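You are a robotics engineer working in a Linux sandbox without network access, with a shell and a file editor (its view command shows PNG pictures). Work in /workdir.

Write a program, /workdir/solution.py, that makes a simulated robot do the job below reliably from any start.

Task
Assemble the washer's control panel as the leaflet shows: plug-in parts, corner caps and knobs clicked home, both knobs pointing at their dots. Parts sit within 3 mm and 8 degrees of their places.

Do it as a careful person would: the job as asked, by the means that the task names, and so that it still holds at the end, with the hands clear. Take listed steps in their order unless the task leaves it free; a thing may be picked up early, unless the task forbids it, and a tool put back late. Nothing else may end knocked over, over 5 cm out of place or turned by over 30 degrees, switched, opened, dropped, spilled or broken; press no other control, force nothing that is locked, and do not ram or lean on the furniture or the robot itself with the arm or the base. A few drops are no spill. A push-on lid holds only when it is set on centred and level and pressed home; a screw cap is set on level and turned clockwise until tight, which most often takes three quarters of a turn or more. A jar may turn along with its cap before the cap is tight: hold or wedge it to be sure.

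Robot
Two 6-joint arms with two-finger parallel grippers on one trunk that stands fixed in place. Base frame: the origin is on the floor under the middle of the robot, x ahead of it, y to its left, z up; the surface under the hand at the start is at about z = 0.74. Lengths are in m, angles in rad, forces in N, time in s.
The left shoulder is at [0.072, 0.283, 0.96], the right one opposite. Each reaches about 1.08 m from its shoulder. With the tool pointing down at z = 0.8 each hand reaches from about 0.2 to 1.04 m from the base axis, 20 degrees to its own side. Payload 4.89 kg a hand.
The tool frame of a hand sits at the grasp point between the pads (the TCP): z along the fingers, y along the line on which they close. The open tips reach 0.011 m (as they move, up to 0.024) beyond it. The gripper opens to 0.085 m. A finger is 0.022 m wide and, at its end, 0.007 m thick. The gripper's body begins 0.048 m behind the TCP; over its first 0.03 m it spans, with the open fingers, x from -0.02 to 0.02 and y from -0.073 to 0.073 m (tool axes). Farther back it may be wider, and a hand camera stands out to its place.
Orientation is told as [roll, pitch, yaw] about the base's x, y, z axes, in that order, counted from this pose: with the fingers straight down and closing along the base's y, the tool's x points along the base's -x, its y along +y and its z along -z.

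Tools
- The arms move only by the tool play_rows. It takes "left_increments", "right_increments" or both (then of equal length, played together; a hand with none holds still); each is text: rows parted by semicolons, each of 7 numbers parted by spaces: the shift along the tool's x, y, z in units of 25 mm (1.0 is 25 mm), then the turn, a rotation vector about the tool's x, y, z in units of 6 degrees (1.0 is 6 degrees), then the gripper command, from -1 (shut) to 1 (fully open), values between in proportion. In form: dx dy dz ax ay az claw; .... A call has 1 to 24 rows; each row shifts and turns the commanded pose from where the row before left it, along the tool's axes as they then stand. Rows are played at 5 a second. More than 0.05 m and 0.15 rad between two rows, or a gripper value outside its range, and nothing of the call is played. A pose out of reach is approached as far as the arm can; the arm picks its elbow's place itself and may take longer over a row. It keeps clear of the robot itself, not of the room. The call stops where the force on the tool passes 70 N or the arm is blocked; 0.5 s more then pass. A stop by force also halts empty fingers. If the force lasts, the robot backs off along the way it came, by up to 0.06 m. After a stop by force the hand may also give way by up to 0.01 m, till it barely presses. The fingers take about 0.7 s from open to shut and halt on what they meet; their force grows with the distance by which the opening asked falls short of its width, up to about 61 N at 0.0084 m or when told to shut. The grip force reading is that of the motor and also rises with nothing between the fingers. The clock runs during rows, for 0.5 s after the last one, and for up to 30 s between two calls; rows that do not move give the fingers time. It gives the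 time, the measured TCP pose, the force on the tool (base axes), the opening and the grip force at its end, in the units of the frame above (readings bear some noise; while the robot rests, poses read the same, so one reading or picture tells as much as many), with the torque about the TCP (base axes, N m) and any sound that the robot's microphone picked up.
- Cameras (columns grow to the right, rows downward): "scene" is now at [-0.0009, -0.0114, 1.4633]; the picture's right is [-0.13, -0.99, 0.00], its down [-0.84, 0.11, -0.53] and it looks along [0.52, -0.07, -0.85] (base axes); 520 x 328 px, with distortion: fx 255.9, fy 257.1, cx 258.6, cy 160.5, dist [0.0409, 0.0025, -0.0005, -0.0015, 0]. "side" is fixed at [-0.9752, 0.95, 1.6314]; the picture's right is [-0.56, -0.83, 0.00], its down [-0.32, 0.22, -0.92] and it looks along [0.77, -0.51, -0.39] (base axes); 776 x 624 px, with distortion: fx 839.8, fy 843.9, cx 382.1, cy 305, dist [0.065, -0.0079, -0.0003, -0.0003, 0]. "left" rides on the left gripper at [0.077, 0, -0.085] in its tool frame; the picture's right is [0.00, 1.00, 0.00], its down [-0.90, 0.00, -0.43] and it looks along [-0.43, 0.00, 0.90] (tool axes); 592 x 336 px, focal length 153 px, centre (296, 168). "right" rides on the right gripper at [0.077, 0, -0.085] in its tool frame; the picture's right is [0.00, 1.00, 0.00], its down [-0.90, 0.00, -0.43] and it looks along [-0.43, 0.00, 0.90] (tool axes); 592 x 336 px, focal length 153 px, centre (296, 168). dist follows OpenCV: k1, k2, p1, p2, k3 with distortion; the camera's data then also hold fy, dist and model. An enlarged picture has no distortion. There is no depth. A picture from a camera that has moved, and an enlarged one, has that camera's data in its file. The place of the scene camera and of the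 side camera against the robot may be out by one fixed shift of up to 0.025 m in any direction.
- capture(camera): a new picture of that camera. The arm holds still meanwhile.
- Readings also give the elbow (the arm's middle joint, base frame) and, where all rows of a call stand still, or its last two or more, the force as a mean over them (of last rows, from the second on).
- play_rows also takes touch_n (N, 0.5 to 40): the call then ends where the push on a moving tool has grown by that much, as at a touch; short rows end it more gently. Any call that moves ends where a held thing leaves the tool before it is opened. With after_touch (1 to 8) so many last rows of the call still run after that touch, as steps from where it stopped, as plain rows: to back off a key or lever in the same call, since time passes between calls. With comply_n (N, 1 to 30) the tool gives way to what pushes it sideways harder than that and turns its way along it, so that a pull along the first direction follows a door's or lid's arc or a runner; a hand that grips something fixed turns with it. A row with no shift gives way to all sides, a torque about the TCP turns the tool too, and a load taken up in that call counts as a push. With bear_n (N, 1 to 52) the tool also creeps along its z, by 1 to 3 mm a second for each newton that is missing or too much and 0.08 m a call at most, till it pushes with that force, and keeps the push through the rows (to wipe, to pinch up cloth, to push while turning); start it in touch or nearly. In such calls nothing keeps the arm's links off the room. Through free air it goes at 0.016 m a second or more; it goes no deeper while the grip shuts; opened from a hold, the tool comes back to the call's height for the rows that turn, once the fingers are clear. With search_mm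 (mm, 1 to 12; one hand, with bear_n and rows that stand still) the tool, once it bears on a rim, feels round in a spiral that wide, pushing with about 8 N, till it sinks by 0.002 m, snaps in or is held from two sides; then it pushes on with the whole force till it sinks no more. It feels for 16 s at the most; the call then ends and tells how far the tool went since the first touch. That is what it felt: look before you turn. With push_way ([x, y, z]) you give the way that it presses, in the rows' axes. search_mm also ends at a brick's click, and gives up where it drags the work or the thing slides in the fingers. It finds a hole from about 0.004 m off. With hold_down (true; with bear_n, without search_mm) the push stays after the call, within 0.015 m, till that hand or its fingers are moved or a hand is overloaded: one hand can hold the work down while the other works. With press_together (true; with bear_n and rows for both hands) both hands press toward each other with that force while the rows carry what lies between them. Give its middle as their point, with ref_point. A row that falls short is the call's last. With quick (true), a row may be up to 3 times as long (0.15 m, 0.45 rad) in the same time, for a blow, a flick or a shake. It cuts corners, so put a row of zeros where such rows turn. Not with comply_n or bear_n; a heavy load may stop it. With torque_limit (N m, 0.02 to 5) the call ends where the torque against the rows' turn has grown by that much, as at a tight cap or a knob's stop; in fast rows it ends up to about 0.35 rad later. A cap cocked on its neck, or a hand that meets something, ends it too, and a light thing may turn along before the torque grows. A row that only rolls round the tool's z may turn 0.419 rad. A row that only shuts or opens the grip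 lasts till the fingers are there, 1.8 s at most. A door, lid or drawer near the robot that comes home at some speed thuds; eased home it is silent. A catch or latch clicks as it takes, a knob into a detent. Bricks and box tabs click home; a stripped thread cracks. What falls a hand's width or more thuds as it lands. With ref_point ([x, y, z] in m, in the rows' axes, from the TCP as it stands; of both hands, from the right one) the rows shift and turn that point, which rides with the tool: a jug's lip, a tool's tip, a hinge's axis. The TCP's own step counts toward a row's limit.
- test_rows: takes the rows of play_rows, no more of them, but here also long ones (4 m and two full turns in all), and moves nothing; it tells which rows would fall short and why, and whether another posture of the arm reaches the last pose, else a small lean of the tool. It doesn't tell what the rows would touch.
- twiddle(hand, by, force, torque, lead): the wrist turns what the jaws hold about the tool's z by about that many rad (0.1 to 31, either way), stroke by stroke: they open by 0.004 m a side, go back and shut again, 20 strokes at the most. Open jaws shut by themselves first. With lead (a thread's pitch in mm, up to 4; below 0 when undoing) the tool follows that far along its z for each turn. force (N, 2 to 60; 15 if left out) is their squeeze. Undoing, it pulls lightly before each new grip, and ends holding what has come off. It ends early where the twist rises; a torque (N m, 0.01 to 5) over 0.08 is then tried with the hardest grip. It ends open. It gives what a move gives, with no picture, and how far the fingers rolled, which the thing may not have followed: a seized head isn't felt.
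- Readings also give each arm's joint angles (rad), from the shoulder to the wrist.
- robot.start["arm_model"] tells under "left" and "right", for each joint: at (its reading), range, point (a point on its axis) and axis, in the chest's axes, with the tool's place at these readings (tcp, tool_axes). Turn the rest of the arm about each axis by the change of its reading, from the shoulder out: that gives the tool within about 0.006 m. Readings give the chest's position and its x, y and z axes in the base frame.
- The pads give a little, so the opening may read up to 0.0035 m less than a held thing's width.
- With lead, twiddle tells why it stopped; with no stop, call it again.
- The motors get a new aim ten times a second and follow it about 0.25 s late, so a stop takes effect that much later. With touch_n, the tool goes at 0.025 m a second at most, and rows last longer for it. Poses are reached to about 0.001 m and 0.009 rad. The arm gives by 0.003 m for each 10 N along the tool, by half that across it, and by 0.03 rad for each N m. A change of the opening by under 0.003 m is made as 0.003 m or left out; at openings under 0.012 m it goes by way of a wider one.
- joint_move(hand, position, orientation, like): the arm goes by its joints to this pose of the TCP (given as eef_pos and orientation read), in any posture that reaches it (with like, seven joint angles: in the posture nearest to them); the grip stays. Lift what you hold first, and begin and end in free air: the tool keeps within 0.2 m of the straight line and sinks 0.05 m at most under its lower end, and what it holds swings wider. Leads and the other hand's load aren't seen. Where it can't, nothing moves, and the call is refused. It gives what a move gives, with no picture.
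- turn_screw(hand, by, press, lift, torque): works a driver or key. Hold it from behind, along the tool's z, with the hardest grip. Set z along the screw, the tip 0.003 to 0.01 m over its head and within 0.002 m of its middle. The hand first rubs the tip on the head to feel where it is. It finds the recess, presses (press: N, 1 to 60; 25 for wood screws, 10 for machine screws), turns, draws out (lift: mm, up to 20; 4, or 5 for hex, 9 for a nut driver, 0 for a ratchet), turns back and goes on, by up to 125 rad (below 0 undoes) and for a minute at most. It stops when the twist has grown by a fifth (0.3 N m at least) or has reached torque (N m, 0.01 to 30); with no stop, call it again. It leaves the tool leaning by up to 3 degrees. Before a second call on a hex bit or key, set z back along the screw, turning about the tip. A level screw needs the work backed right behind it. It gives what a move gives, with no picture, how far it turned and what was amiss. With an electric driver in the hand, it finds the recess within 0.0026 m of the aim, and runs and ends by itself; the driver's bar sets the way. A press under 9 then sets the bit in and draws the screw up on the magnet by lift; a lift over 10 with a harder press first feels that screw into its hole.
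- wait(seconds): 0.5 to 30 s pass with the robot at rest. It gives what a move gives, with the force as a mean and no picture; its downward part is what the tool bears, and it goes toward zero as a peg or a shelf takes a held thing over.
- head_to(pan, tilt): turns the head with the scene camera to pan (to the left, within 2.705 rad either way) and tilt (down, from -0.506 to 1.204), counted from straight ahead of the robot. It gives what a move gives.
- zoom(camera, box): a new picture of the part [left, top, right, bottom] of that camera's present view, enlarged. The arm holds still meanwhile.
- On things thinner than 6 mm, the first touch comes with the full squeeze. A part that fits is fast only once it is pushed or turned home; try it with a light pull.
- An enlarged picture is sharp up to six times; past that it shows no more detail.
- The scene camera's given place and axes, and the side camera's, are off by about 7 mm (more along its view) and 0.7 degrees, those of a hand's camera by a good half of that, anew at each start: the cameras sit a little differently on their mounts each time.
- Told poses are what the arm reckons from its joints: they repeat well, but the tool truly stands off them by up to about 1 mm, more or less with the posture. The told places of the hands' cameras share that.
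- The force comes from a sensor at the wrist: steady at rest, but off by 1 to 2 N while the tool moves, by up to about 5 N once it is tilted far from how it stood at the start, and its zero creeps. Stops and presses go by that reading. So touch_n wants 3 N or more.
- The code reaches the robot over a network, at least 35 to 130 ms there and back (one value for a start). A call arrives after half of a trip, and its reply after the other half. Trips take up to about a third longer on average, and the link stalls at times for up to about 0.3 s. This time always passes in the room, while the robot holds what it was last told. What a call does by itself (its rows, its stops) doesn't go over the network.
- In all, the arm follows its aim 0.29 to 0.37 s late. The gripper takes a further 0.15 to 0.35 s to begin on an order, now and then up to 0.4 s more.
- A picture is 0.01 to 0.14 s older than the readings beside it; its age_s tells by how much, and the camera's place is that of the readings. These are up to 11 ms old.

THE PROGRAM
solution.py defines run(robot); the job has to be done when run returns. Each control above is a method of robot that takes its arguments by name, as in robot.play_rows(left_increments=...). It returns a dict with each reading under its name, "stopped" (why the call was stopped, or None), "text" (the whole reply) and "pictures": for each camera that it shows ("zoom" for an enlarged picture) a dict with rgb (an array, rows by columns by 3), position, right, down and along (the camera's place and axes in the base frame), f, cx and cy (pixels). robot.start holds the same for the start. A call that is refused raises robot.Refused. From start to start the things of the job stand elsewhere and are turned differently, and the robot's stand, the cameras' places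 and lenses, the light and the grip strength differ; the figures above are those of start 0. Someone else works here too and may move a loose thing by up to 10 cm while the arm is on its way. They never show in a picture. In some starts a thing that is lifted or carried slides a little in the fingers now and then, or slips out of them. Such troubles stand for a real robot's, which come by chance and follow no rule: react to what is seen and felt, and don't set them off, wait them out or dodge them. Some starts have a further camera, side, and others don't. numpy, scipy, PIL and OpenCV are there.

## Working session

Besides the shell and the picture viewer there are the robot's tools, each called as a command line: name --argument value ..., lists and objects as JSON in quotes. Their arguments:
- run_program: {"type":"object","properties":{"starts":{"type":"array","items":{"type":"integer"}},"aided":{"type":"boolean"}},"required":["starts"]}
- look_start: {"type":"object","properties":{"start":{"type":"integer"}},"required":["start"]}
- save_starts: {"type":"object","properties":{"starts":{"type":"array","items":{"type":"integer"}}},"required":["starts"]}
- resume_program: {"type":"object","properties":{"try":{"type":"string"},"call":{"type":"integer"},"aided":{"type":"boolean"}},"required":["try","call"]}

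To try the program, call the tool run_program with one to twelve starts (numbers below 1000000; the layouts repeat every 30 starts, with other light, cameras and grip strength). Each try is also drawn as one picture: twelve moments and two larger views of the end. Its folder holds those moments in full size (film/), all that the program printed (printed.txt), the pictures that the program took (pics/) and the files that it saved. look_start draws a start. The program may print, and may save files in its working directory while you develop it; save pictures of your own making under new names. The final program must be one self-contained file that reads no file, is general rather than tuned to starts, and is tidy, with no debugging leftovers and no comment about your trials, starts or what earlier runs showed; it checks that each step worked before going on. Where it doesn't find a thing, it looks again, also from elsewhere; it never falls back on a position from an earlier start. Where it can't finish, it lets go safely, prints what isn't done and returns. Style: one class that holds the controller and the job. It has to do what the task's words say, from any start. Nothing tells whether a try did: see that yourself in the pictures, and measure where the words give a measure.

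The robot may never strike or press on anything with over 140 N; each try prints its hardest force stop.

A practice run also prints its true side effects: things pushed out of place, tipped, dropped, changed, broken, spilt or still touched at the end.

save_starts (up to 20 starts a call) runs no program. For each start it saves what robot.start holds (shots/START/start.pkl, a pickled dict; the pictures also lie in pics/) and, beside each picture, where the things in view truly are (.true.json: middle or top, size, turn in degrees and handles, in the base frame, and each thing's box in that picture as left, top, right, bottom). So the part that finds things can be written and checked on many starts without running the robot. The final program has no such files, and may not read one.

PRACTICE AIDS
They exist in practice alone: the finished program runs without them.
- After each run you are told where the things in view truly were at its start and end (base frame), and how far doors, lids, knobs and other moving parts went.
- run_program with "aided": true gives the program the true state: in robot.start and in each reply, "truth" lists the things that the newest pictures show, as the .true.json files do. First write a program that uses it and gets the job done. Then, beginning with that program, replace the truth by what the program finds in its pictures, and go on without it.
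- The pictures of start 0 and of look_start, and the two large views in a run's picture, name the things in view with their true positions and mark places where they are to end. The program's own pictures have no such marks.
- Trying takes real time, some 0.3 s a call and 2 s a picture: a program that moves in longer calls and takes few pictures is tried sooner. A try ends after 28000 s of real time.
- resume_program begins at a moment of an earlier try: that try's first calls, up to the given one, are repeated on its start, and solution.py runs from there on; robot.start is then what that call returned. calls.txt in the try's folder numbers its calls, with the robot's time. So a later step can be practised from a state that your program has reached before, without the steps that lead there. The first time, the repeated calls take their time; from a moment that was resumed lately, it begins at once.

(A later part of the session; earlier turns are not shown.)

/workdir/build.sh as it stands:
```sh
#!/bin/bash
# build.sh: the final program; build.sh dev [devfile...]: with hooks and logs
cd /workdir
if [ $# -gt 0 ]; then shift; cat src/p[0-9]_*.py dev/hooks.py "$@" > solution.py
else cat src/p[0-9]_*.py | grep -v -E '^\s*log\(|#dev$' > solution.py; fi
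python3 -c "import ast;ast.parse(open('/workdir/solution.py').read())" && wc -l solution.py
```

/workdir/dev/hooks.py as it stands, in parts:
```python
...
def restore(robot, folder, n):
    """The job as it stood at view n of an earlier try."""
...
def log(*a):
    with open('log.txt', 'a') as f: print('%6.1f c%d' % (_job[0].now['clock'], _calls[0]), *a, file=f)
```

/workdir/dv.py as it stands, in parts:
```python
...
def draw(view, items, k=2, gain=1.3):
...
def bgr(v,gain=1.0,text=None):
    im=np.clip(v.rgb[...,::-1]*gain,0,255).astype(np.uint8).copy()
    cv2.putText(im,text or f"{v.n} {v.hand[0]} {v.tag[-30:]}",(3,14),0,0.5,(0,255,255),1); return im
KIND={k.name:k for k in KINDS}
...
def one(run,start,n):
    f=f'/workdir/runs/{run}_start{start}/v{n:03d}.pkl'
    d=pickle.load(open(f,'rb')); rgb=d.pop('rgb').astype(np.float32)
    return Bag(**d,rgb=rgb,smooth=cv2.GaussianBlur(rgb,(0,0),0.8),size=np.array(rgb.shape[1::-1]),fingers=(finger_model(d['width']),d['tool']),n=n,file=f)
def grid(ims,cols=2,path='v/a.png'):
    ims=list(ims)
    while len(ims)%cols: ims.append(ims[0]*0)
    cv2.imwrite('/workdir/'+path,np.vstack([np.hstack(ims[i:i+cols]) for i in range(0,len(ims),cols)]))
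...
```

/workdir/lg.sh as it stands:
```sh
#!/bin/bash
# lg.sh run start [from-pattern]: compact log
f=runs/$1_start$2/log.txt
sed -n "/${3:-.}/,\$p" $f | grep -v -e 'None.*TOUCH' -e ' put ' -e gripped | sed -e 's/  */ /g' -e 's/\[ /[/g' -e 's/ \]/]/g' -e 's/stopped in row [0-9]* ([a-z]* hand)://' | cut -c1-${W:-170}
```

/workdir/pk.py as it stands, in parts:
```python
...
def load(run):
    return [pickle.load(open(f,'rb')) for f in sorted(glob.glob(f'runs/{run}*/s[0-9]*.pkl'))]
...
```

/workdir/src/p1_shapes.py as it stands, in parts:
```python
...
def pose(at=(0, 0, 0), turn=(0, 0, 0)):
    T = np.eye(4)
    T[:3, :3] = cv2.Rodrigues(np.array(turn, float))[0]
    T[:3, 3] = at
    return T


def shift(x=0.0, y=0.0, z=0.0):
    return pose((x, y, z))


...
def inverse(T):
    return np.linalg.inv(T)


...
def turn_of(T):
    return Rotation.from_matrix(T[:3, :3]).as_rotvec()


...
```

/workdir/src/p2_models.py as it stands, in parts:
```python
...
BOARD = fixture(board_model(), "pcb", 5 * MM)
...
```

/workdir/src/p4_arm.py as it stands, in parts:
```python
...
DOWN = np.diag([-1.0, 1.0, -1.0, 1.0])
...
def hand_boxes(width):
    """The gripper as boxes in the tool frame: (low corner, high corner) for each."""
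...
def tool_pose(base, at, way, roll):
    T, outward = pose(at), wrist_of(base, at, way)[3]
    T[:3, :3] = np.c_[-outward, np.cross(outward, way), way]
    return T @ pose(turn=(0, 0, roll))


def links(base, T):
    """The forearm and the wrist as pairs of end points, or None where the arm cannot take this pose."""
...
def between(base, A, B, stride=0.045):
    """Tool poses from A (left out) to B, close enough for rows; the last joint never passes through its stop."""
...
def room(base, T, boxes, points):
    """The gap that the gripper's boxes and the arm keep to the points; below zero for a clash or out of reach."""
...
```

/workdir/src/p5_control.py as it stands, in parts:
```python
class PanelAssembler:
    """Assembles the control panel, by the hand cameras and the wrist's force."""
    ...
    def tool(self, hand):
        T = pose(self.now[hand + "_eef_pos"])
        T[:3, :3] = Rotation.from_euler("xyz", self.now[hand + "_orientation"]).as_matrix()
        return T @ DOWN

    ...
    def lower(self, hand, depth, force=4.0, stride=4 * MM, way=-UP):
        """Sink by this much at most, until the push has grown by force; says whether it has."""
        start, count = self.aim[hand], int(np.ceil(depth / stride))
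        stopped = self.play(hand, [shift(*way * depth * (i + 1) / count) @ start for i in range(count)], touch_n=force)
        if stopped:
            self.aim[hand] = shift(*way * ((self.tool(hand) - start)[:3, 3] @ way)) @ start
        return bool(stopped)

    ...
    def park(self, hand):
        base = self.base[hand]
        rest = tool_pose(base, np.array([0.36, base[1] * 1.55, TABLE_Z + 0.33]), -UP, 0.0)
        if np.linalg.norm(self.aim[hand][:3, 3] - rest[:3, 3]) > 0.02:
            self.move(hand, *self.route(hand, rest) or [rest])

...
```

```bash
cd /workdir && python3 pushes.py 020,024,025 'search|!' | grep -v '^[0-9:]* display' | grep -v 'slipped\|out of the fingers' | cut -c1-330; python3 pushes.py 020,024,025 | wc -l
```

```text
020:44 corner cap l (0.1,-0.4|-0.1,-0.4,-0.) 4:2.2 12:2.2 SNAP 20:0.8 seen 0.93 z0.8 !ke it from where it is
020:49 knob r (0.4,0.2|0.1,0.2,-0.2) 4:1.8 12:1.8 20:1.8 30:1.7 SNAP 40:-5.7 seen 0.97 z0.4 ! it does not sit right
024:52 blue relay l (-0.2,0.1|0.4,0.1,0.3) 4:5.7 12:4.6 20:3.1 SNAP 30:-0.3 seen 0.95 z-0.5 !relay it was not found !relay it was not found !relay it was not found !relay it was not found
024:53 blue relay l (-0.1,-0.7|0.3,0.3,0.) 4:6.4 12:5.5 20:4.3 SNAP 30:0.2 seen 0.96 z0.1 !relay it was not found
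024:53 yellow relay l (0.,0.8|0.8,-0.1,-0.1) 4:6.6 12:5.1 20:4.6 30:2.4 SNAP 40:-0.1 seen 0.93 z-0.1 !uzzer it was not found
024:53 corner cap r (-0.,0.1|-0.3,-0.3,0.) 4:2.1 SNAP 30:0.8 seen 0.89 z0.3 !r cap it was not found !r cap it was not found !r cap it was not found !r cap it was not found !r cap it was not found
025:65 corner cap l (0.5,0.2|0.6,0.2,0.2) 4:12.6 12:12.5 20:12.3 search[-0.0007, 0.0037, -0.0001] 20:12.9 (-0.2,0.2|-0.3,-0.1,0.1) 4:13.4 12:13.4 20:13.5 search[-0.0013, 0.0029, 0.0] 20:13.1 (0.3,0.6|-0.3,0.,0.1) 4:13.7 12:13.7 20:13.6 search[-0.0001, 0.0034, -0.0001] 20:13.1 !cap it would not go in
025:65 corner cap l (0.6,-0.2|0.2,-0.1,-0.3) 4:13.1 12:13.1 20:13.1 search[-0.0003, 0.0036, 0.0] 20:12.7 (-0.1,0.2|-0.2,-0.1,-0.) 4:14.0 12:14.0 20:14.0 search[0.0003, 0.0028, -0.0001] 20:13.0 (-0.3,-0.3|-0.1,0.3,-0.2) 4:14.2 12:14.2 20:14.3 search[-0.0002, 0.0029, 0.0] 20:12.9 !cap it would not go in
025:65 corner cap l (0.,-0.5|0.4,-0.2,0.) 4:12.9 12:12.8 20:12.9 search[0.0, 0.0038, 0.0] 20:12.8 (-0.1,-0.4|-0.2,0.,-0.) 4:10.3 12:10.3 20:10.3 30:10.4 40:5.4 tamp False -4.2 seen 0.17 z-0.4 ! it does not sit right
025:82 fascia l (0.1,-0.2|-0.1,0.,-0.2) 4:11.0 12:10.0 20:7.9 seen 0.8 z7.4 ! it does not sit right
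025:82 fascia l (0.3,0.2|-0.1,-0.1,-0.4) 4:10.4 12:10.3 20:9.0 seen 0.8 z7.8 ! it does not sit right
025:82 fascia l (-0.3,0.|-0.4,-0.,0.1) 4:10.8 12:10.4 20:8.5 seen 0.81 z7.7 ! it does not sit right
025:82 fascia l (0.3,-0.4|-0.3,-0.1,-0.2) 4:10.5 12:10.2 20:8.9 seen 0.84 z7.8 ! it does not sit right
025:85 green button r (0.1,-0.5|-0.3,-0.3,-0.2) 4:0.4 seen 0.83 z-0.4 !ke it from where it is
615
```

```bash
cd /workdir && cat > /tmp/a.py <<'E'
from dv import *
ims=[]
D=KIND['display']
for n in (136,137,141,142,144,145):
    v=one('025',82,n); w=one('025',82,n+1)
    items=[(BOARD.model,w.board,[])] if n>137 else []
    if v.load: items.append((D.model,v.tool@w.load[1] if w.load else v.tool@v.load[1],[]))
    elif n==136: items.append((D.model,v.state['latest'].start,[]))
    ims.append(draw(v,items,1,1.8))
grid(ims,2)
E
python3 /tmp/a.py
```

```text
(no output)
```

View /workdir/v/a.png

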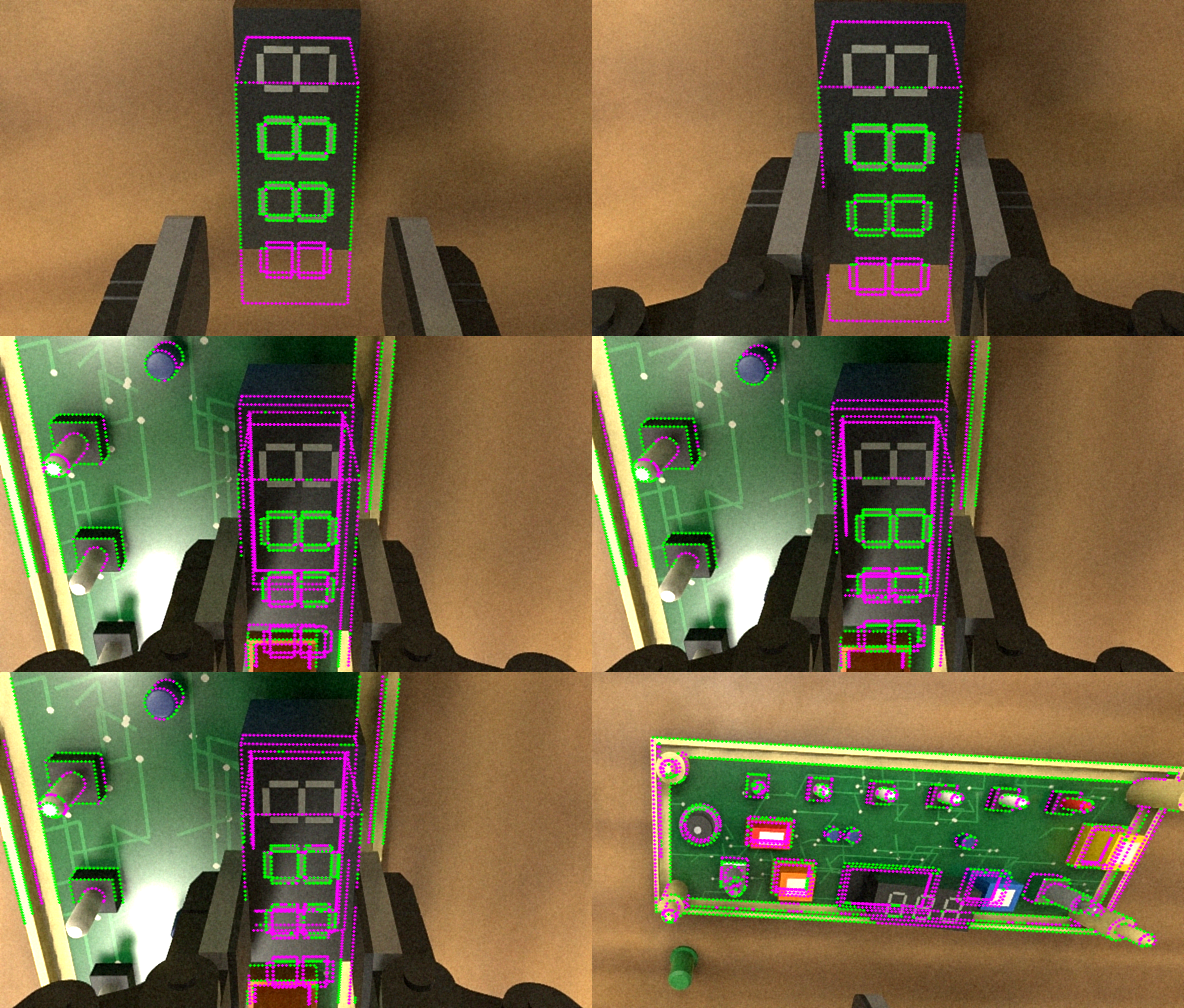

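```bash
cd /workdir && cat > /tmp/s.py <<'E'
import glob,re,collections,numpy as np
S=collections.defaultdict(list)
for f in sorted(glob.glob('/workdir/runs/02[045]_start*/log.txt')):
    name=None;snap=False
    for l in open(f):
        l=re.sub(r'\s+',' ',l).replace('[ ','[').replace(' ]',']')
        m=re.search(r'PLAN (.*) (plumb|tipping|leaning|odd) (\w)',l)
        if m: name=m.group(1).split()[-1];style=m.group(2);snap=False
        if 'snap' in l: snap=True
        m=re.search(r' pick \d+ (\S+)',l)
        if m and style!='odd': S['pick '+name].append(float(m.group(1)))
        m=re.search(r' load \d+ \[(.*?)\]',l)
        if m: S['load '+name].append(max(map(float,m.group(1).split(','))))
        m=re.search(r'seen \d+ \d+ \[.*?\] \[.*?\] (\S+) \[(\S+) (\S+) (\S+)\]',l)
        if m: S['seen '+name+(' snap' if snap else '')].append(float(m.group(1))); S['z '+name+(' snap' if snap else '')].append(float(m.group(4)))
for k in sorted(S):
    v=np.sort(S[k]); print(k,len(v),v[:7],np.median(v),v[-3:])
E
python3 /tmp/s.py; grep -B6 'PLAN display plumb' runs/025_start82/log.txt | cut -c1-200
```

```text
load button 738 [0.31 0.35 0.37 0.38 0.38 0.39 0.4 ] 0.55 [0.72 0.72 0.73]
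load buzzer 164 [0.44 0.44 0.47 0.47 0.47 0.47 0.48] 0.57 [0.66 0.68 0.73]
load cap 567 [0.3  0.31 0.32 0.32 0.32 0.32 0.33] 0.52 [0.71 0.75 0.77]
load display 143 [0.32 0.39 0.44 0.44 0.44 0.47 0.47] 0.78 [0.88 0.89 0.9 ]
load fascia 150 [0.68 0.73 0.73 0.75 0.75 0.75 0.76] 0.86 [0.97 0.98 0.99]
load fuse 172 [0.53 0.63 0.64 0.66 0.66 0.66 0.67] 0.77 [0.87 0.87 0.89]
load knob 232 [0.44 0.66 0.66 0.7  0.7  0.7  0.7 ] 0.78 [0.84 0.84 0.84]
load relay 508 [0.33 0.35 0.36 0.36 0.39 0.39 0.43] 0.75 [0.94 0.94 0.94]
pick button 226 [0.   0.   0.   0.   0.65 0.66 0.73] 0.905 [0.94 0.94 0.95]
pick buzzer 41 [0.73 0.74 0.74 0.74 0.75 0.75 0.75] 0.78 [0.79 0.8  0.93]
pick cap 156 [0.47 0.47 0.48 0.64 0.65 0.66 0.71] 0.93 [0.98 0.99 1.  ]
pick display 98 [0.35 0.37 0.39 0.39 0.4  0.4  0.46] 0.92 [0.98 0.99 0.99]
pick fascia 50 [0.8  0.84 0.86 0.87 0.87 0.88 0.89] 0.96 [0.99 0.99 0.99]
pick fuse 102 [0.   0.   0.64 0.65 0.7  0.76 0.76] 0.93 [1. 1. 1.]
pick knob 70 [0.89 0.9  0.92 0.92 0.92 0.93 0.93] 0.985 [1. 1. 1.]
pick relay 291 [0.   0.   0.   0.   0.   0.01 0.16] 0.98 [1. 1. 1.]
seen button 198 [0.72 0.72 0.72 0.73 0.73 0.73 0.73] 0.84 [0.93 0.93 0.93]
seen buzzer snap 34 [0.63 0.64 0.64 0.65 0.65 0.65 0.66] 0.685 [0.8  0.85 0.9 ]
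seen cap 1 [0.17] 0.17 [0.17]
seen cap snap 123 [0.72 0.8  0.81 0.82 0.82 0.83 0.83] 0.91 [0.97 0.97 0.97]
seen display 1 [0.27] 0.27 [0.27]
seen display snap 32 [0.62 0.64 0.7  0.74 0.75 0.75 0.76] 0.79 [0.83 0.83 0.85]
seen fascia 35 [0.55 0.56 0.65 0.66 0.66 0.67 0.71] 0.82 [0.88 0.88 0.9 ]
seen fuse snap 35 [0.9  0.91 0.92 0.92 0.92 0.93 0.93] 0.96 [0.98 0.98 0.98]
seen knob snap 60 [0.94 0.95 0.96 0.96 0.96 0.96 0.96] 0.97 [0.99 0.99 0.99]
seen relay snap 107 [0.85 0.88 0.88 0.89 0.89 0.9  0.91] 0.95 [0.98 0.98 0.98]
z button 198 [-1.  -0.9 -0.8 -0.8 -0.6 -0.6 -0.5] 0.0 [0.4 0.4 0.7]
z buzzer snap 34 [-1.  -0.9 -0.8 -0.7 -0.6 -0.5 -0.5] -0.2 [0.3 0.4 0.4]
z cap 1 [-0.4] -0.4 [-0.4]
z cap snap 123 [-0.8 -0.7 -0.7 -0.6 -0.4 -0.4 -0.4] 0.4 [1.4 1.5 1.6]
z display 1 [1.2] 1.2 [1.2]
z display snap 32 [-0.3 -0.3 -0.3 -0.3 -0.3 -0.2 -0.2] -0.2 [0.1 0.3 0.5]
z fascia 35 [-1.1 -0.3 -0.3 -0.3 -0.3 -0.2 -0.2] 0.0 [7.7 7.8 7.8]
z fuse snap 35 [-0.5 -0.5 -0.5 -0.4 -0.3 -0.3 -0.3] 0.0 [0.7 0.9 1.5]
z knob snap 60 [-0.6 -0.4 -0.3 -0.3 -0.2 -0.1 -0.1] 0.45 [1.  1.  1.2]
z relay snap 107 [-0.7 -0.6 -0.6 -0.6 -0.6 -0.5 -0.5] 0.0 [1.  1.2 1.4]
 764.4 c414   down [0.4 0.4 0.7] [ 0.  -0.2 -0.2]
 766.7 c415 gripped 0.054 45.6 [-0.2, -0.5, 1.6]
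 775.9 c418     ~ None stopped in row 9 (left hand): TOUCH
 775.9 c418 put True [ 0.1  0.6 -0.4] [ 0.  -0.1  0.4] 0.054 [-0.5, -1.2, -1.2]
 783.4 c423 examine display 135 [(0.6, [0.0, 0.0, 1.0]), (0.56, [-0.2, -1.0, 0.0]), (0.49, [0.0, 0.0, -1.0]), (0.49, [0.2, 1.0, 0.0])]
 783.4 c423   mark 135 0.6 0.494
 783.4 c423 PLAN display plumb left [706.7  65.4 740. ] [  0.    0.  166.1] -> [612.1 105.8 752.3] [ 0.  0. 88.] score 15.3 w 24.0 +9.0
```

```bash
cd /workdir && W=200 ./lg.sh 025 66 'PLAN buzzer' | grep -v -E ' (load|board|off|push) ' | head -70; echo; W=200 ./lg.sh 025 64 'PLAN fuse' | head -14; grep -A3 -B3 'did not meet' runs/025_start64/log.txt | cut -c1-200
```

```text
 405.8 c248 PLAN buzzer plumb left [731.4 192.9 740.] [0. 0. 0.] -> [573. -223.2 752.3] [0. 0. 1.3] score 6.6 w 18.0 +9.0
 409.9 c250 pick 87 0.78 227 [-0.2 -0.2 0.] [0. 0. 0.] 0.0268
 414.6 c253 down [-0.1 -0.1 -0.] [0. 0. 0.3]
 420.3 c257 TROUBLE buzzer it slipped out of the fingers
 452.0 c274 newcomer 0.37
 471.7 c282 inspect buzzer 94 3 0.27 [607.7 -111. 761.9] [111.2 -101.9 0.2] [605. -114. 758.]
 471.7 c282 inspect buzzer 94 3 0.27 [607.7 -110.9 761.7] [141.6 -51.5 -14.7] [605. -114. 758.]
 504.6 c291 inspect buzzer 97 3 0.22 [610.2 -110.6 758.1] [35.8 170.4 -42.9] [605. -114. 758.]
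 504.6 c291 inspect buzzer 97 3 0.26 [608.9 -110.8 758.8] [82.3 -141.4 31.5] [605. -114. 758.]
 529.4 c298 newcomer -0.04
 538.7 c302 examine buzzer 104 [(0.18, [0.0, 0.0, 1.0]), (0.14, [0.0, -0.0, -1.0]), (0.07, [-0.7, 0.7, -0.0]), (0.06, [0.9, -0.5, -0.0])]
 541.0 c305 examine buzzer 106 [(0.17, [0.0, 0.0, 1.0]), (0.16, [0.0, -0.0, -1.0]), (0.09, [0.2, -1.0, -0.0]), (0.07, [-0.3, 1.0, -0.0])]
 544.0 c308 examine buzzer 108 [(0.19, [0.0, 0.0, 1.0]), (0.14, [0.0, -0.0, -1.0]), (0.1, [0.1, -1.0, -0.0]), (0.08, [0.4, 0.9, -0.0])]
 555.7 c314 examine buzzer 111 [(0.25, [0.0, 0.0, 1.0]), (0.19, [0.0, -0.0, -1.0]), (0.06, [0.8, -0.6, -0.0]), (0.02, [-0.8, -0.5, -0.0])]
 591.9 c336 examine buzzer 119 [(0.24, [0.0, 0.0, 1.0]), (0.18, [0.0, -0.0, -1.0]), (0.07, [-0.3, 0.9, -0.0]), (0.06, [0.7, 0.7, -0.0])]
 608.1 c344 examine buzzer 122 [(0.23, [0.0, 0.0, 1.0]), (0.15, [0.0, -0.0, -1.0]), (0.07, [0.9, 0.4, -0.0]), (0.05, [-0.5, -0.9, -0.0])]
 616.3 c348 examine buzzer 124 [(0.18, [0.0, 0.0, 1.0]), (0.13, [0.0, -0.0, -1.0]), (0.1, [-0.6, 0.8, -0.0]), (0.08, [-0.5, -0.9, -0.0])]
 624.7 c352 examine buzzer 126 [(0.19, [0.0, 0.0, 1.0]), (0.18, [0.0, -0.0, -1.0]), (0.07, [1.0, -0.3, -0.0]), (0.04, [0.8, 0.6, -0.0])]
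 673.5 c383 examine buzzer 140 [(0.13, [0.0, -0.0, -1.0]), (0.13, [-0.9, -0.5, -0.0]), (0.12, [0.0, 0.0, 1.0]), (0.11, [0.9, 0.3, -0.0])]
 673.5 c383 TROUBLE buzzer it was not found
 693.0 c394 newcomer 0.37
 712.9 c402 inspect buzzer 146 3 0.24 [608.1 -119.8 746.] [-4.9 47.5 144.7] [606. -114. 758.]
 712.9 c402 inspect buzzer 146 3 0.15 [618.1 -114. 747.6] [-62.3 -65. 65.9] [606. -114. 758.]
 747.9 c411 inspect buzzer 149 3 0.23 [607.8 -111. 761.6] [-113.7 -129.3 44.5] [606. -114. 758.]
 747.9 c411 inspect buzzer 149 3 0.23 [607.6 -111.1 761.3] [109. -107.1 -2.9] [606. -114. 758.]
 772.9 c418 newcomer -0.04
 792.0 c425 inspect buzzer 155 3 0.27 [622.6 194.9 752.4] [-63.6 151.9 13.1] [623. 199. 752.]
 792.0 c425 inspect buzzer 155 3 0.25 [622.3 195. 752.6] [-162.2 38. -14.7] [623. 199. 752.]
 821.9 c433 inspect buzzer 158 3 0.26 [622.8 194.8 753.] [-155.9 -78.8 -14.5] [623. 199. 752.]
 821.9 c433 inspect buzzer 158 3 0.25 [622.8 194.9 753.] [-168. -43.3 -12.9] [623. 199. 752.]
 844.5 c438 examine fuse 162 [(0.96, [-1.0, -0.0, 0.0]), (0.73, [-0.0, 1.0, 0.0]), (0.72, [0.0, -1.0, 0.0]), (0.57, [1.0, 0.0, 0.0])]
 847.9 c440 mark 163 0.97 0.639
 847.9 c440 PLAN fuse tipping left [720.4 270. 745.5] [70.5 -67.3 -67.3] -> [689.4 249.5 740.] [0. 0. -57.4] score 16.7 w 22.0 +9.0
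 850.4 c442 pick 164 0.93 273 [-0.3 0. 0.] [-0. 0.1 0.] 0.0308
 855.2 c445 down [0.2 0.7 -0.3] [0.2 0.2 -0.]
 869.8 c453 examine fuse 166 [(0.93, [0.0, 0.0, 1.0]), (0.8, [0.5, -0.8, 0.0]), (0.73, [0.0, 0.0, -1.0]), (0.67, [-0.5, 0.8, 0.0])]
 869.8 c453 mark 166 0.93 0.599
 869.8 c453 PLAN fuse plumb left [690.7 249.1 740.] [0. 0. 122.5] -> [574.5 -181.5 752.3] [0. 0. 91.4] score 7.6 w 22.0 +9.0
 873.7 c455 pick 167 0.98 253 [0.1 0.2 0.] [0. 0. 0.1] 0.0317
 878.5 c458 down [-0.5 0. -0.3] [-0.2 0. -0.2]
 898.3 c474 ~ snap  TOUCH
 907.2 c482 seen 174 3 [-0.1 -0.3 0.] [0. 0. 0.1] 0.98 [0.1 0. -0.1] [0. 0. -0.4]
 910.5 c485 examine display 178 [(0.59, [1.0, -0.1, 0.0]), (0.38, [-1.0, 0.1, 0.0]), (0.36, [0.1, 1.0, 0.0]), (0.34, [-0.1, -1.0, 0.0])]
 918.6 c487 mark 179 0.89 0.418
 918.6 c487 PLAN display tipping left [424.4 251.9 752.] [72.7 63.7 63.7] -> [579.8 129.9 740.] [-0. 0. 82.5] score 16.1 w 54.0 +9.0
 924.2 c489 pick 180 0.63 281 [-0.6 0. -0.3] [-0. 0. 0.] 0.0632
 927.9 c491 down [-0.2 0.3 0.1] [0. -0. 0.1]
 942.1 c499 examine display 182 [(0.83, [0.0, 0.0, 1.0]), (0.36, [0.0, -0.0, -1.0]), (0.34, [1.0, -0.1, 0.0]), (0.34, [-0.1, -1.0, 0.0])]
 942.1 c499 mark 182 0.83 0.48
 942.1 c499 PLAN display plumb left [581. 129.1 740.] [0. 0. 82.2] -> [603.7 -100.3 752.3] [0. 0. 91.3] score 13.9 w 24.0 +9.0
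 949.2 c501 pick 183 0.93 740 [-0.3 0.4 0.] [0. 0. 0.] 0.0324
 954.0 c504 down [0.1 0.3 0.] [-0.1 -0.2 0.2]
 962.5 c512 TROUBLE display the left arm did not get there (it fell short)
 964.2 c513 TROUBLE display it slipped out of the fingers
1001.7 c534 newcomer 0.82
1022.0 c543 inspect display 192 3 0.65 [588. -104. 770.7] [-86.7 -49.5 34.9] [576. -95. 774.]
1022.0 c543 PLAN display odd right [588. -104. 770.7] [-86.7 -49.5 34.9] -> [581.9 111. 752.] [-88.6 -18.6 18.6] score 33.2 w 31.5 +8.1
1044.8 c545 pick 195 0.66 182 [0.3 0. -0.1] [-0. 0.1 0.] 0.0396
1049.6 c548 down [0.8 -0.5 0.4] [0.2 -0.1 -0.2]
1070.7 c559 examine display 197 [(0.66, [-0.4, 0.9, 0.0]), (0.54, [0.4, -0.9, 0.0]), (0.3, [0.4, -0.9, 0.0]), (0.29, [-0.4, 0.9, 0.0])]
1076.0 c561 mark 198 0.93 0.399
1076.0 c561 PLAN display tipping left [582.3 109.8 752.] [23.9 -114.3 -114.3] -> [576.1 124. 740.] [-0. 0. 53.6] score 8.2 w 54.0 +9.0
1078.5 c563 pick 199 0.97 791 [0. 0. -0.1] [0. -0.3 -0.] 0.0632
1083.3 c566 down [-0.3 0.4 0.1] [0. -0.5 0.1]
1102.8 c575 examine display 201 [(0.81, [0.0, 0.0, 1.0]), (0.34, [0.0, -0.0, -1.0]), (0.34, [0.8, -0.6, 0.0]), (0.26, [-0.8, 0.6, 0.0])]
1102.8 c575 mark 201 0.81 0.486
1102.8 c575 PLAN display plumb left [576.6 124.2 740.] [0. 0. 53.6] -> [604.2 -100.7 752.3] [0. 0. -88.6] score 14.0 w 24.0 +9.0
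1108.6 c577 pick 202 0.94 740 [0.1 0.2 0.] [0. 0. 0.] 0.0324
1113.4 c580 down [0.2 0.5 0.2] [-0.2 -0.1 0.3]
1124.7 c588 TROUBLE display the left arm did not get there (it fell short)

 508.8 c308 PLAN fuse plumb left [612.9 -10.6 745.5] [72.8 -63.6 -63.6] -> [408.7 -20.8 745.5] [36.1 -105.5 -105.5] score 16.6 w 22.0 +9.0
 512.8 c310 pick 108 0.87 204 [0.1 0. 0.1] [0. 0.1 0.] 0.0313
 516.5 c312 down [0. 0.2 -0.5] [0.2 -0.3 0.1]
 529.0 c320 examine fuse 110 [(0.84, [-0.6, 0.8, 0.0]), (0.75, [0.8, 0.6, 0.0]), (0.67, [0.6, -0.8, 0.0]), (0.39, [-0.8, -0.6, 0.0])]
 533.5 c322 mark 111 0.92 0.535
 533.5 c322 PLAN fuse tipping left [409.5 -20.1 745.5] [35.8 -105.7 -105.7] -> [402.8 -11.3 740.] [-0. -0. 97.4] score 16.1 w 22.0 +9.0
 536.5 c324 pick 112 0.94 250 [0.3 0. -0.1] [0. 0. 0.] 0.0315
 541.2 c327 down [0.3 0.3 -0.1] [0.1 -0. -0.4]
 550.4 c330 TROUBLE fuse it did not meet the table
 556.8 c332 TROUBLE fuse the left arm did not get there (it fell short)
 593.2 c350 newcomer -0.1
 607.2 c358 newcomer -0.04
 609.4 c361 examine fuse 122 [(0.82, [-0.6, 0.8, 0.0]), (0.74, [0.6, -0.8, 0.0]), (0.73, [0.8, 0.6, 0.0]), (0.42, [-0.8, -0.6, 0.0])]
 613.8 c363 mark 123 0.97 0.516
 541.2 c327   down [ 0.3  0.3 -0.1] [ 0.1 -0.  -0.4]
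 542.9 c328 gripped 0.0221 57.0 [0.7, -1.3, -0.2]
 550.4 c330 put False [-0.3 -1.   2.5] [-0.4  0.1 -0.1] 0.0221 [-1.6, 1.0, 1.9]
 550.4 c330 TROUBLE fuse it did not meet the table
 556.8 c332 TROUBLE fuse the left arm did not get there (it fell short)
 560.7 c334     ~ None stopped in row 8 (left hand): TOUCH
 560.7 c334 put True [-0.4  0.3 -0.2] [0.2 0.2 0. ] 0.0221 [1.2, -0.9, -0.1]
```

```bash
cd /workdir && awk '$1>=326 && $1<=336' runs/025_start64/motion.txt; grep -E '^ *(329|330|331|332)\b' runs/025_start64/calls.txt | cut -c1-600; ls runs/025_start64 | grep -v pkl; cat > /tmp/a.py <<'E'
from dv import *
ims=[]
for n in (88,94,95,96,97,98):
    v=one('025',66,n)
    ims.append(bgr(v,1.6))
grid(ims,2)
E
python3 /tmp/a.py
```

```text
326 538.8 left 0.39353 0.00023 0.80426 -0.0 -0.6109 -0.9175 0.3933 -0.0002 0.8047 0.009 -0.613 -0.923 1.0 -0.8 -0.8 0.0315 0
327 541.2 left 0.39253 0.00023 0.80426 -0.0 -0.6109 -0.9175 0.3932 -0.0001 0.7695 0.009 -0.613 -0.923 1.0 -1.2 -0.8 0.0315 0
328 542.9 left 0.39253 0.00023 0.76926 -0.0 -0.6109 -0.9175 0.3932 -0.0 0.7697 0.009 -0.613 -0.923 0.7 -1.3 -0.2 0.0221 0
329 548.3 left 0.39253 0.00023 0.76926 -0.0 -0.6109 -0.9175 0.3797 -0.0146 0.791 0.002 0.964 -3.019 -1.9 1.0 2.0 0.0221 0
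330 550.4 left 0.379 -0.01426 0.79092 -0.0006 0.9578 -3.0199 0.3799 -0.0144 0.7683 0.002 0.964 -3.019 -1.6 1.0 1.9 0.0221 0
331 555.9 left 0.379 -0.01426 0.71092 -0.0006 0.9578 -3.0199 0.3943 -0.0002 0.8514 0.016 -0.614 -0.932 0.9 -1.0 -0.4 0.0221 0
332 556.8 left 0.39362 0.00041 0.7945 0.009 -0.613 -0.9232 0.394 0.0 0.8516 0.016 -0.613 -0.932 0.9 -0.8 -0.7 0.0221 0
333 558.5 left 0.394 0.0 0.8516 0.016 -0.613 -0.932 0.3933 0.001 0.7949 0.008 -0.618 -0.92 1.4 -1.0 -1.1 0.0221 0
334 560.7 left 0.39362 0.00041 0.7945 0.009 -0.613 -0.9232 0.3939 0.0005 0.7697 0.009 -0.616 -0.92 1.2 -0.9 -0.1 0.0221 1
335 562.2 left 0.39362 0.00041 0.7697 0.009 -0.613 -0.9232 0.3939 0.0005 0.7697 0.009 -0.616 -0.92 0.8 -0.6 -0.1 0.0296 0
336 563.3 left 0.39362 0.00041 0.7697 0.009 -0.613 -0.9232 0.3935 0.0007 0.8097 0.009 -0.616 -0.918 1.5 -1.0 -1.2 0.0296 0
329 548.3 s play_rows
330 550.4 s play_rows
331 555.9 s play_rows
332 556.8 s play_rows
calls.txt
film
film.png
log.txt
motion.txt
pics
printed.txt
solution.py
```

View /workdir/v/a.png

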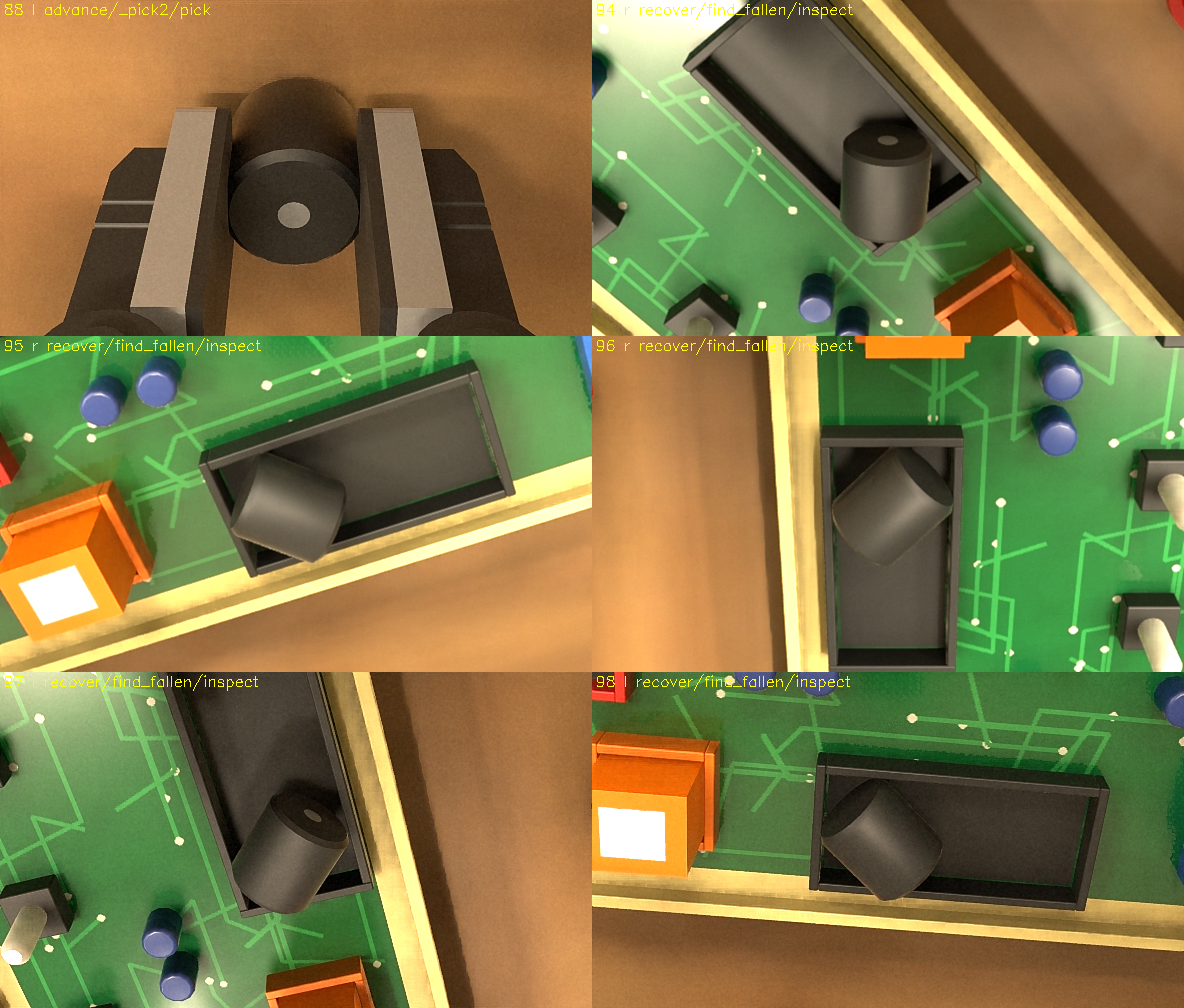

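```bash
cd /workdir && cat > dev/r6.py <<'E'

def run(robot):
    job = restore(robot, '025_start64', 112)
    job.now = robot.start
    job.load = job.latest
    job.opening['left'] = 0.0
    T = pose((0.379, -0.01426, 0.79092)); T[:3, :3] = Rotation.from_euler('xyz', (-0.0006, 0.9578, -3.0199)).as_matrix()
    job.aim['left'] = T @ DOWN
    print(job.now['text'])
    print(job.lower('left', 0.08, 3.0))
    print(job.now['text'])
    print({k: v for k, v in job.now.items() if k not in ('pictures', 'text')})
E
./build.sh dev dev/r6.py
```

```text
1757 solution.py
```

resume_program --try "025_start64" --call 329

```text
start 64: the program ran to its end; ended at 550 s after 1 calls; force stops 0; side effects: cp fuse is still touched; picture: runs/026_start64/film.png
truly, at the start (base frame, m): control board middle [0.456, -0.079, 0.768], turned -94.0 degrees; power button middle [0.431, -0.355, 0.756], turned 175.0 degrees; programme button middle [0.689, -0.326, 0.756], turned -103.0 degrees; programme button middle [0.642, -0.303, 0.756], turned -19.0 degrees; programme button middle [0.498, -0.27, 0.756], turned -59.0 degrees; programme button middle [0.296, -0.331, 0.756], turned -177.0 degrees; start button middle [0.432, -0.442, 0.756], turned -49.0 degrees; panel fascia middle [0.289, -0.135, 0.75], turned -82.0 degrees; motor relay middle [0.519, 0.187, 0.748], turned -48.0 degrees; pump relay middle [0.578, 0.092, 0.748], turned 120.0 degrees; valve relay middle [0.519, 0.105, 0.748], turned 23.0 degrees; fuse carrier middle [0.603, -0.012, 0.745], turned -82.0 degrees; display module middle [0.665, 0.286, 0.752], turned 23.0 degrees; round buzzer middle [0.266, 0.281, 0.749], turned 134.0 degrees; corner cap middle [0.363, 0.054, 0.748], turned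 120.0 degrees; corner cap middle [0.371, 0.184, 0.748], turned 71.0 degrees
truly, at the end (base frame, m): control board middle [0.513, -0.084, 0.768], turned -93.0 degrees; power button middle [0.431, -0.355, 0.756], turned 175.0 degrees; programme button middle [0.689, -0.326, 0.756], turned -103.0 degrees; programme button middle [0.642, -0.303, 0.756], turned -19.0 degrees; programme button middle [0.498, -0.27, 0.756], turned -59.0 degrees; programme button middle [0.296, -0.331, 0.756], turned -177.0 degrees; start button middle [0.432, -0.442, 0.756], turned -49.0 degrees; panel fascia middle [0.289, -0.135, 0.75], turned -82.0 degrees; motor relay middle [0.541, -0.024, 0.763], turned -93.0 degrees; pump relay middle [0.534, -0.147, 0.763], turned 87.0 degrees; valve relay middle [0.514, 0.038, 0.763], turned 87.0 degrees; fuse carrier middle [0.404, -0.011, 0.754], turned 97.0 degrees; display module middle [0.665, 0.286, 0.752], turned 23.0 degrees; round buzzer middle [0.501, -0.206, 0.762], turned 132.0 degrees; corner cap middle [0.363, 0.054, 0.748], turned 120.0 degrees; corner cap middle [0.371, 0.184, 0.748], turned 71.0 degrees
ight_orientation: [-0.004, 0.002, -1.019]
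right_contact_force: [-0.1, 0.0, -0.6]
right_torque: [0.0, -0.03, -0.03]
right_grip_width: 0.0853
right_grasp_force: 0.1
right_joint angles: [-1.014, -0.319, 0.0, 2.021, 1.702, 1.574, 0.005]
right_elbow: [-0.0039, -0.303, 1.3643]
left joints allow a turn about the tool's z of: [0.698, -5.236]
chest position: [0.0002, -0.0001, 0.9599]
chest axes: [[1.0, 0.0, 0.0], [0.0, 1.0, 0.0], [0.0, 0.0, 1.0]]
head pan, tilt: [-0.033, 1.033]
False
clock: 550.4
left_eef_pos: [0.3796, -0.0147, 0.7684]
left_orientation: [0.002, 0.963, -3.019]
left_contact_force: [-1.8, 0.7, 2.3]
left_torque: [-0.06, 0.17, 0.0]
left_grip_width: 0.0221
left_grasp_force: 57.0
left_joint angles: [1.025, 0.84, 0.0, 2.166, 3.543, 2.416, -2.243]
left_elbow: [0.219, 0.1461, 1.244]
left hand out of reach, approached as far as the arm can: row 7 (row 7: the arm would meet the robot's body; short by 0.004 m and 0.0 rad)
right_eef_pos: [0.3605, -0.6512, 1.0698]
right_orientation: [-0.004, 0.002, -1.019]
right_contact_force: [-0.4, 0.0, -0.7]
right_torque: [0.0, -0.06, -0.04]
right_grip_width: 0.0853
right_grasp_force: 0.1
right_joint angles: [-1.014, -0.319, 0.0, 2.021, 1.702, 1.574, 0.005]
right_elbow: [-0.0039, -0.303, 1.3643]
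left joints allow a turn about the tool's z of: [0.698, -5.236]
chest position: [0.0002, -0.0001, 0.9599]
chest axes: [[1.0, 0.0, 0.0], [0.0, 1.0, 0.0], [0.0, 0.0, 1.0]]
head pan, tilt: [-0.033, 1.033]
{'stopped': None, 'clock': 550.4, 'left_eef_pos': [0.3796, -0.0147, 0.7684], 'left_orientation': [0.002, 0.963, -3.019], 'left_contact_force': [-1.8, 0.7, 2.3], 'left_torque': [-0.06, 0.17, 0.0], 'left_grip_width': 0.0221, 'left_grasp_force': 57.0, 'left_joint angles': [1.025, 0.84, 0.0, 2.166, 3.543, 2.416, -2.243], 'left_elbow': [0.219, 0.1461, 1.244], 'left hand out of reach, approached as far as the arm can': "row 7 (row 7: the arm would meet the robot's body; short by 0.004 m and 0.0 rad)", 'right_eef_pos': [0.3605, -0.6512, 1.0698], 'right_orientation': [-0.004, 0.002, -1.019], 'right_contact_force': [-0.4, 0.0, -0.7], 'right_torque': [0.0, -0.06, -0.04], 'right_grip_width': 0.0853, 'right_grasp_force': 0.1, 'right_joint angles': [-1.014, -0.319, 0.0, 2.021, 1.702, 1.574, 0.005], 'right_elbow': [-0.0039, -0.303, 1.3643], "left joints allow a turn about the tool's z of": [0.698, -5.236], 'chest position': [0.0002, -0.0001, 0.9599], 'chest axes': [[1.0, 0.0, 0.0], [0.0, 1.0, 0.0], [0.0, 0.0, 1.0]], 'head pan, tilt': [-0.033, 1.033]}
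```

```bash
cd /workdir; grep -l test_rows dev/*.py *.py 2>/dev/null; grep -c "fell short" runs/02[045]_start*/log.txt | grep -v ':0'; cat > dev/r7.py <<'E'

def run(robot):
    job = PanelAssembler(robot)
    rng = np.random.default_rng(1)
    for hand in job.base: job.park(hand)
    out = []
    none = np.zeros((1, 3))
    while len(out) < 700:
        hand = ('left', 'right')[len(out) % 2]
        base = job.base[hand]
        slant = np.radians(rng.choice([0, 25, 30, 35, 48, 55])); az = rng.uniform(0, 2 * np.pi)
        way = np.array([np.sin(slant) * np.cos(az), np.sin(slant) * np.sin(az), -np.cos(slant)])
        at = np.array([rng.uniform(0.2, 0.6), rng.uniform(-0.35, 0.6) * np.sign(base[1]), rng.choice([0.768, 0.768, 0.85, 1.0])])
        T = tool_pose(base, at, way, rng.choice([0, np.pi / 2, -np.pi / 2, 2.9, -2.9]) if slant == 0 else rng.uniform(-2.9, 2.9))
        if room(base, T, hand_boxes(0.02)[:3] * 0.1, none) < 0.0: continue
        chain = links(base, T)
        x, y, z = np.vstack([chain[:, 1], at]).T
        if np.hypot(x, y).min() > 0.33 and rng.random() < 0.9: continue
        high = shift(z=max(0.0, 0.9 - at[2])) @ T
        poses = between(base, job.aim[hand], high, 0.1)
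        poses = poses[len(poses) // 20::len(poses) // 20 + 1] + [high, T]
        rows, aim = [], job.aim[hand]
        for P in poses:
            step, aim = inverse(aim) @ P, P
            rows.append(" ".join(f"{v:.6f}" for v in (*step[:3, 3] / 0.025, *turn_of(step) / np.radians(6), -0.5)))
        try:
            r = robot.test_rows(**{hand + '_increments': ';'.join(rows)})
            text = r['text']
        except robot.Refused as e:
            text = 'REFUSED ' + str(e)
        out.append((hand, T, len(rows), text))
        if len(out) < 6: print(len(rows), text)
    pickle.dump((job.base, out), open('reach.pkl', 'wb'))
E
./build.sh dev dev/r7.py
```

```text
ex1.py
runs/020_start48/log.txt:2
runs/025_start64/log.txt:1
runs/025_start66/log.txt:9
1778 solution.py
```

run_program --starts '[64]' --aided true

```text
start 64: the program ran to its end; ended at 70 s after 702 calls; force stops 0; side effects: none; picture: runs/027_start64/film.png
truly, at the start (base frame, m): control board middle [0.456, -0.079, 0.768], turned -94.0 degrees; power button middle [0.431, -0.355, 0.756], turned 175.0 degrees; programme button middle [0.689, -0.326, 0.756], turned -103.0 degrees; programme button middle [0.642, -0.303, 0.756], turned -19.0 degrees; programme button middle [0.498, -0.27, 0.756], turned -59.0 degrees; programme button middle [0.296, -0.331, 0.756], turned -177.0 degrees; start button middle [0.432, -0.442, 0.756], turned -49.0 degrees; panel fascia middle [0.289, -0.135, 0.75], turned -82.0 degrees; motor relay middle [0.519, 0.187, 0.748], turned -48.0 degrees; pump relay middle [0.578, 0.092, 0.748], turned 120.0 degrees; valve relay middle [0.519, 0.105, 0.748], turned 23.0 degrees; fuse carrier middle [0.603, -0.012, 0.745], turned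 -82.0 degrees; display module middle [0.665, 0.286, 0.752], turned 23.0 degrees; round buzzer middle [0.266, 0.281, 0.749], turned 134.0 degrees; corner cap middle [0.363, 0.054, 0.748], turned 120.0 degrees; corner cap middle [0.371, 0.184, 0.748], turned 71.0 degrees
truly, at the end (base frame, m): control board middle [0.456, -0.079, 0.768], turned -94.0 degrees; power button middle [0.431, -0.355, 0.756], turned 175.0 degrees; programme button middle [0.689, -0.326, 0.756], turned -103.0 degrees; programme button middle [0.642, -0.303, 0.756], turned -19.0 degrees; programme button middle [0.498, -0.27, 0.756], turned -59.0 degrees; programme button middle [0.296, -0.331, 0.756], turned -177.0 degrees; start button middle [0.432, -0.442, 0.756], turned -49.0 degrees; panel fascia middle [0.289, -0.135, 0.75], turned -82.0 degrees; motor relay middle [0.519, 0.187, 0.748], turned -48.0 degrees; pump relay middle [0.578, 0.092, 0.748], turned 120.0 degrees; valve relay middle [0.519, 0.105, 0.748], turned 23.0 degrees; fuse carrier middle [0.603, -0.012, 0.745], turned -82.0 degrees; display module middle [0.665, 0.286, 0.752], turned 23.0 degrees; round buzzer middle [0.266, 0.281, 0.749], turned 134.0 degrees; corner cap middle [0.363, 0.054, 0.748], turned 120.0 degrees; corner cap middle [0.371, 0.184, 0.748], turned 71.0 degrees
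18 every row is in reach
14 every row is in reach
12 every row is in reach
18 every row is in reach
12 every row is in reach
```

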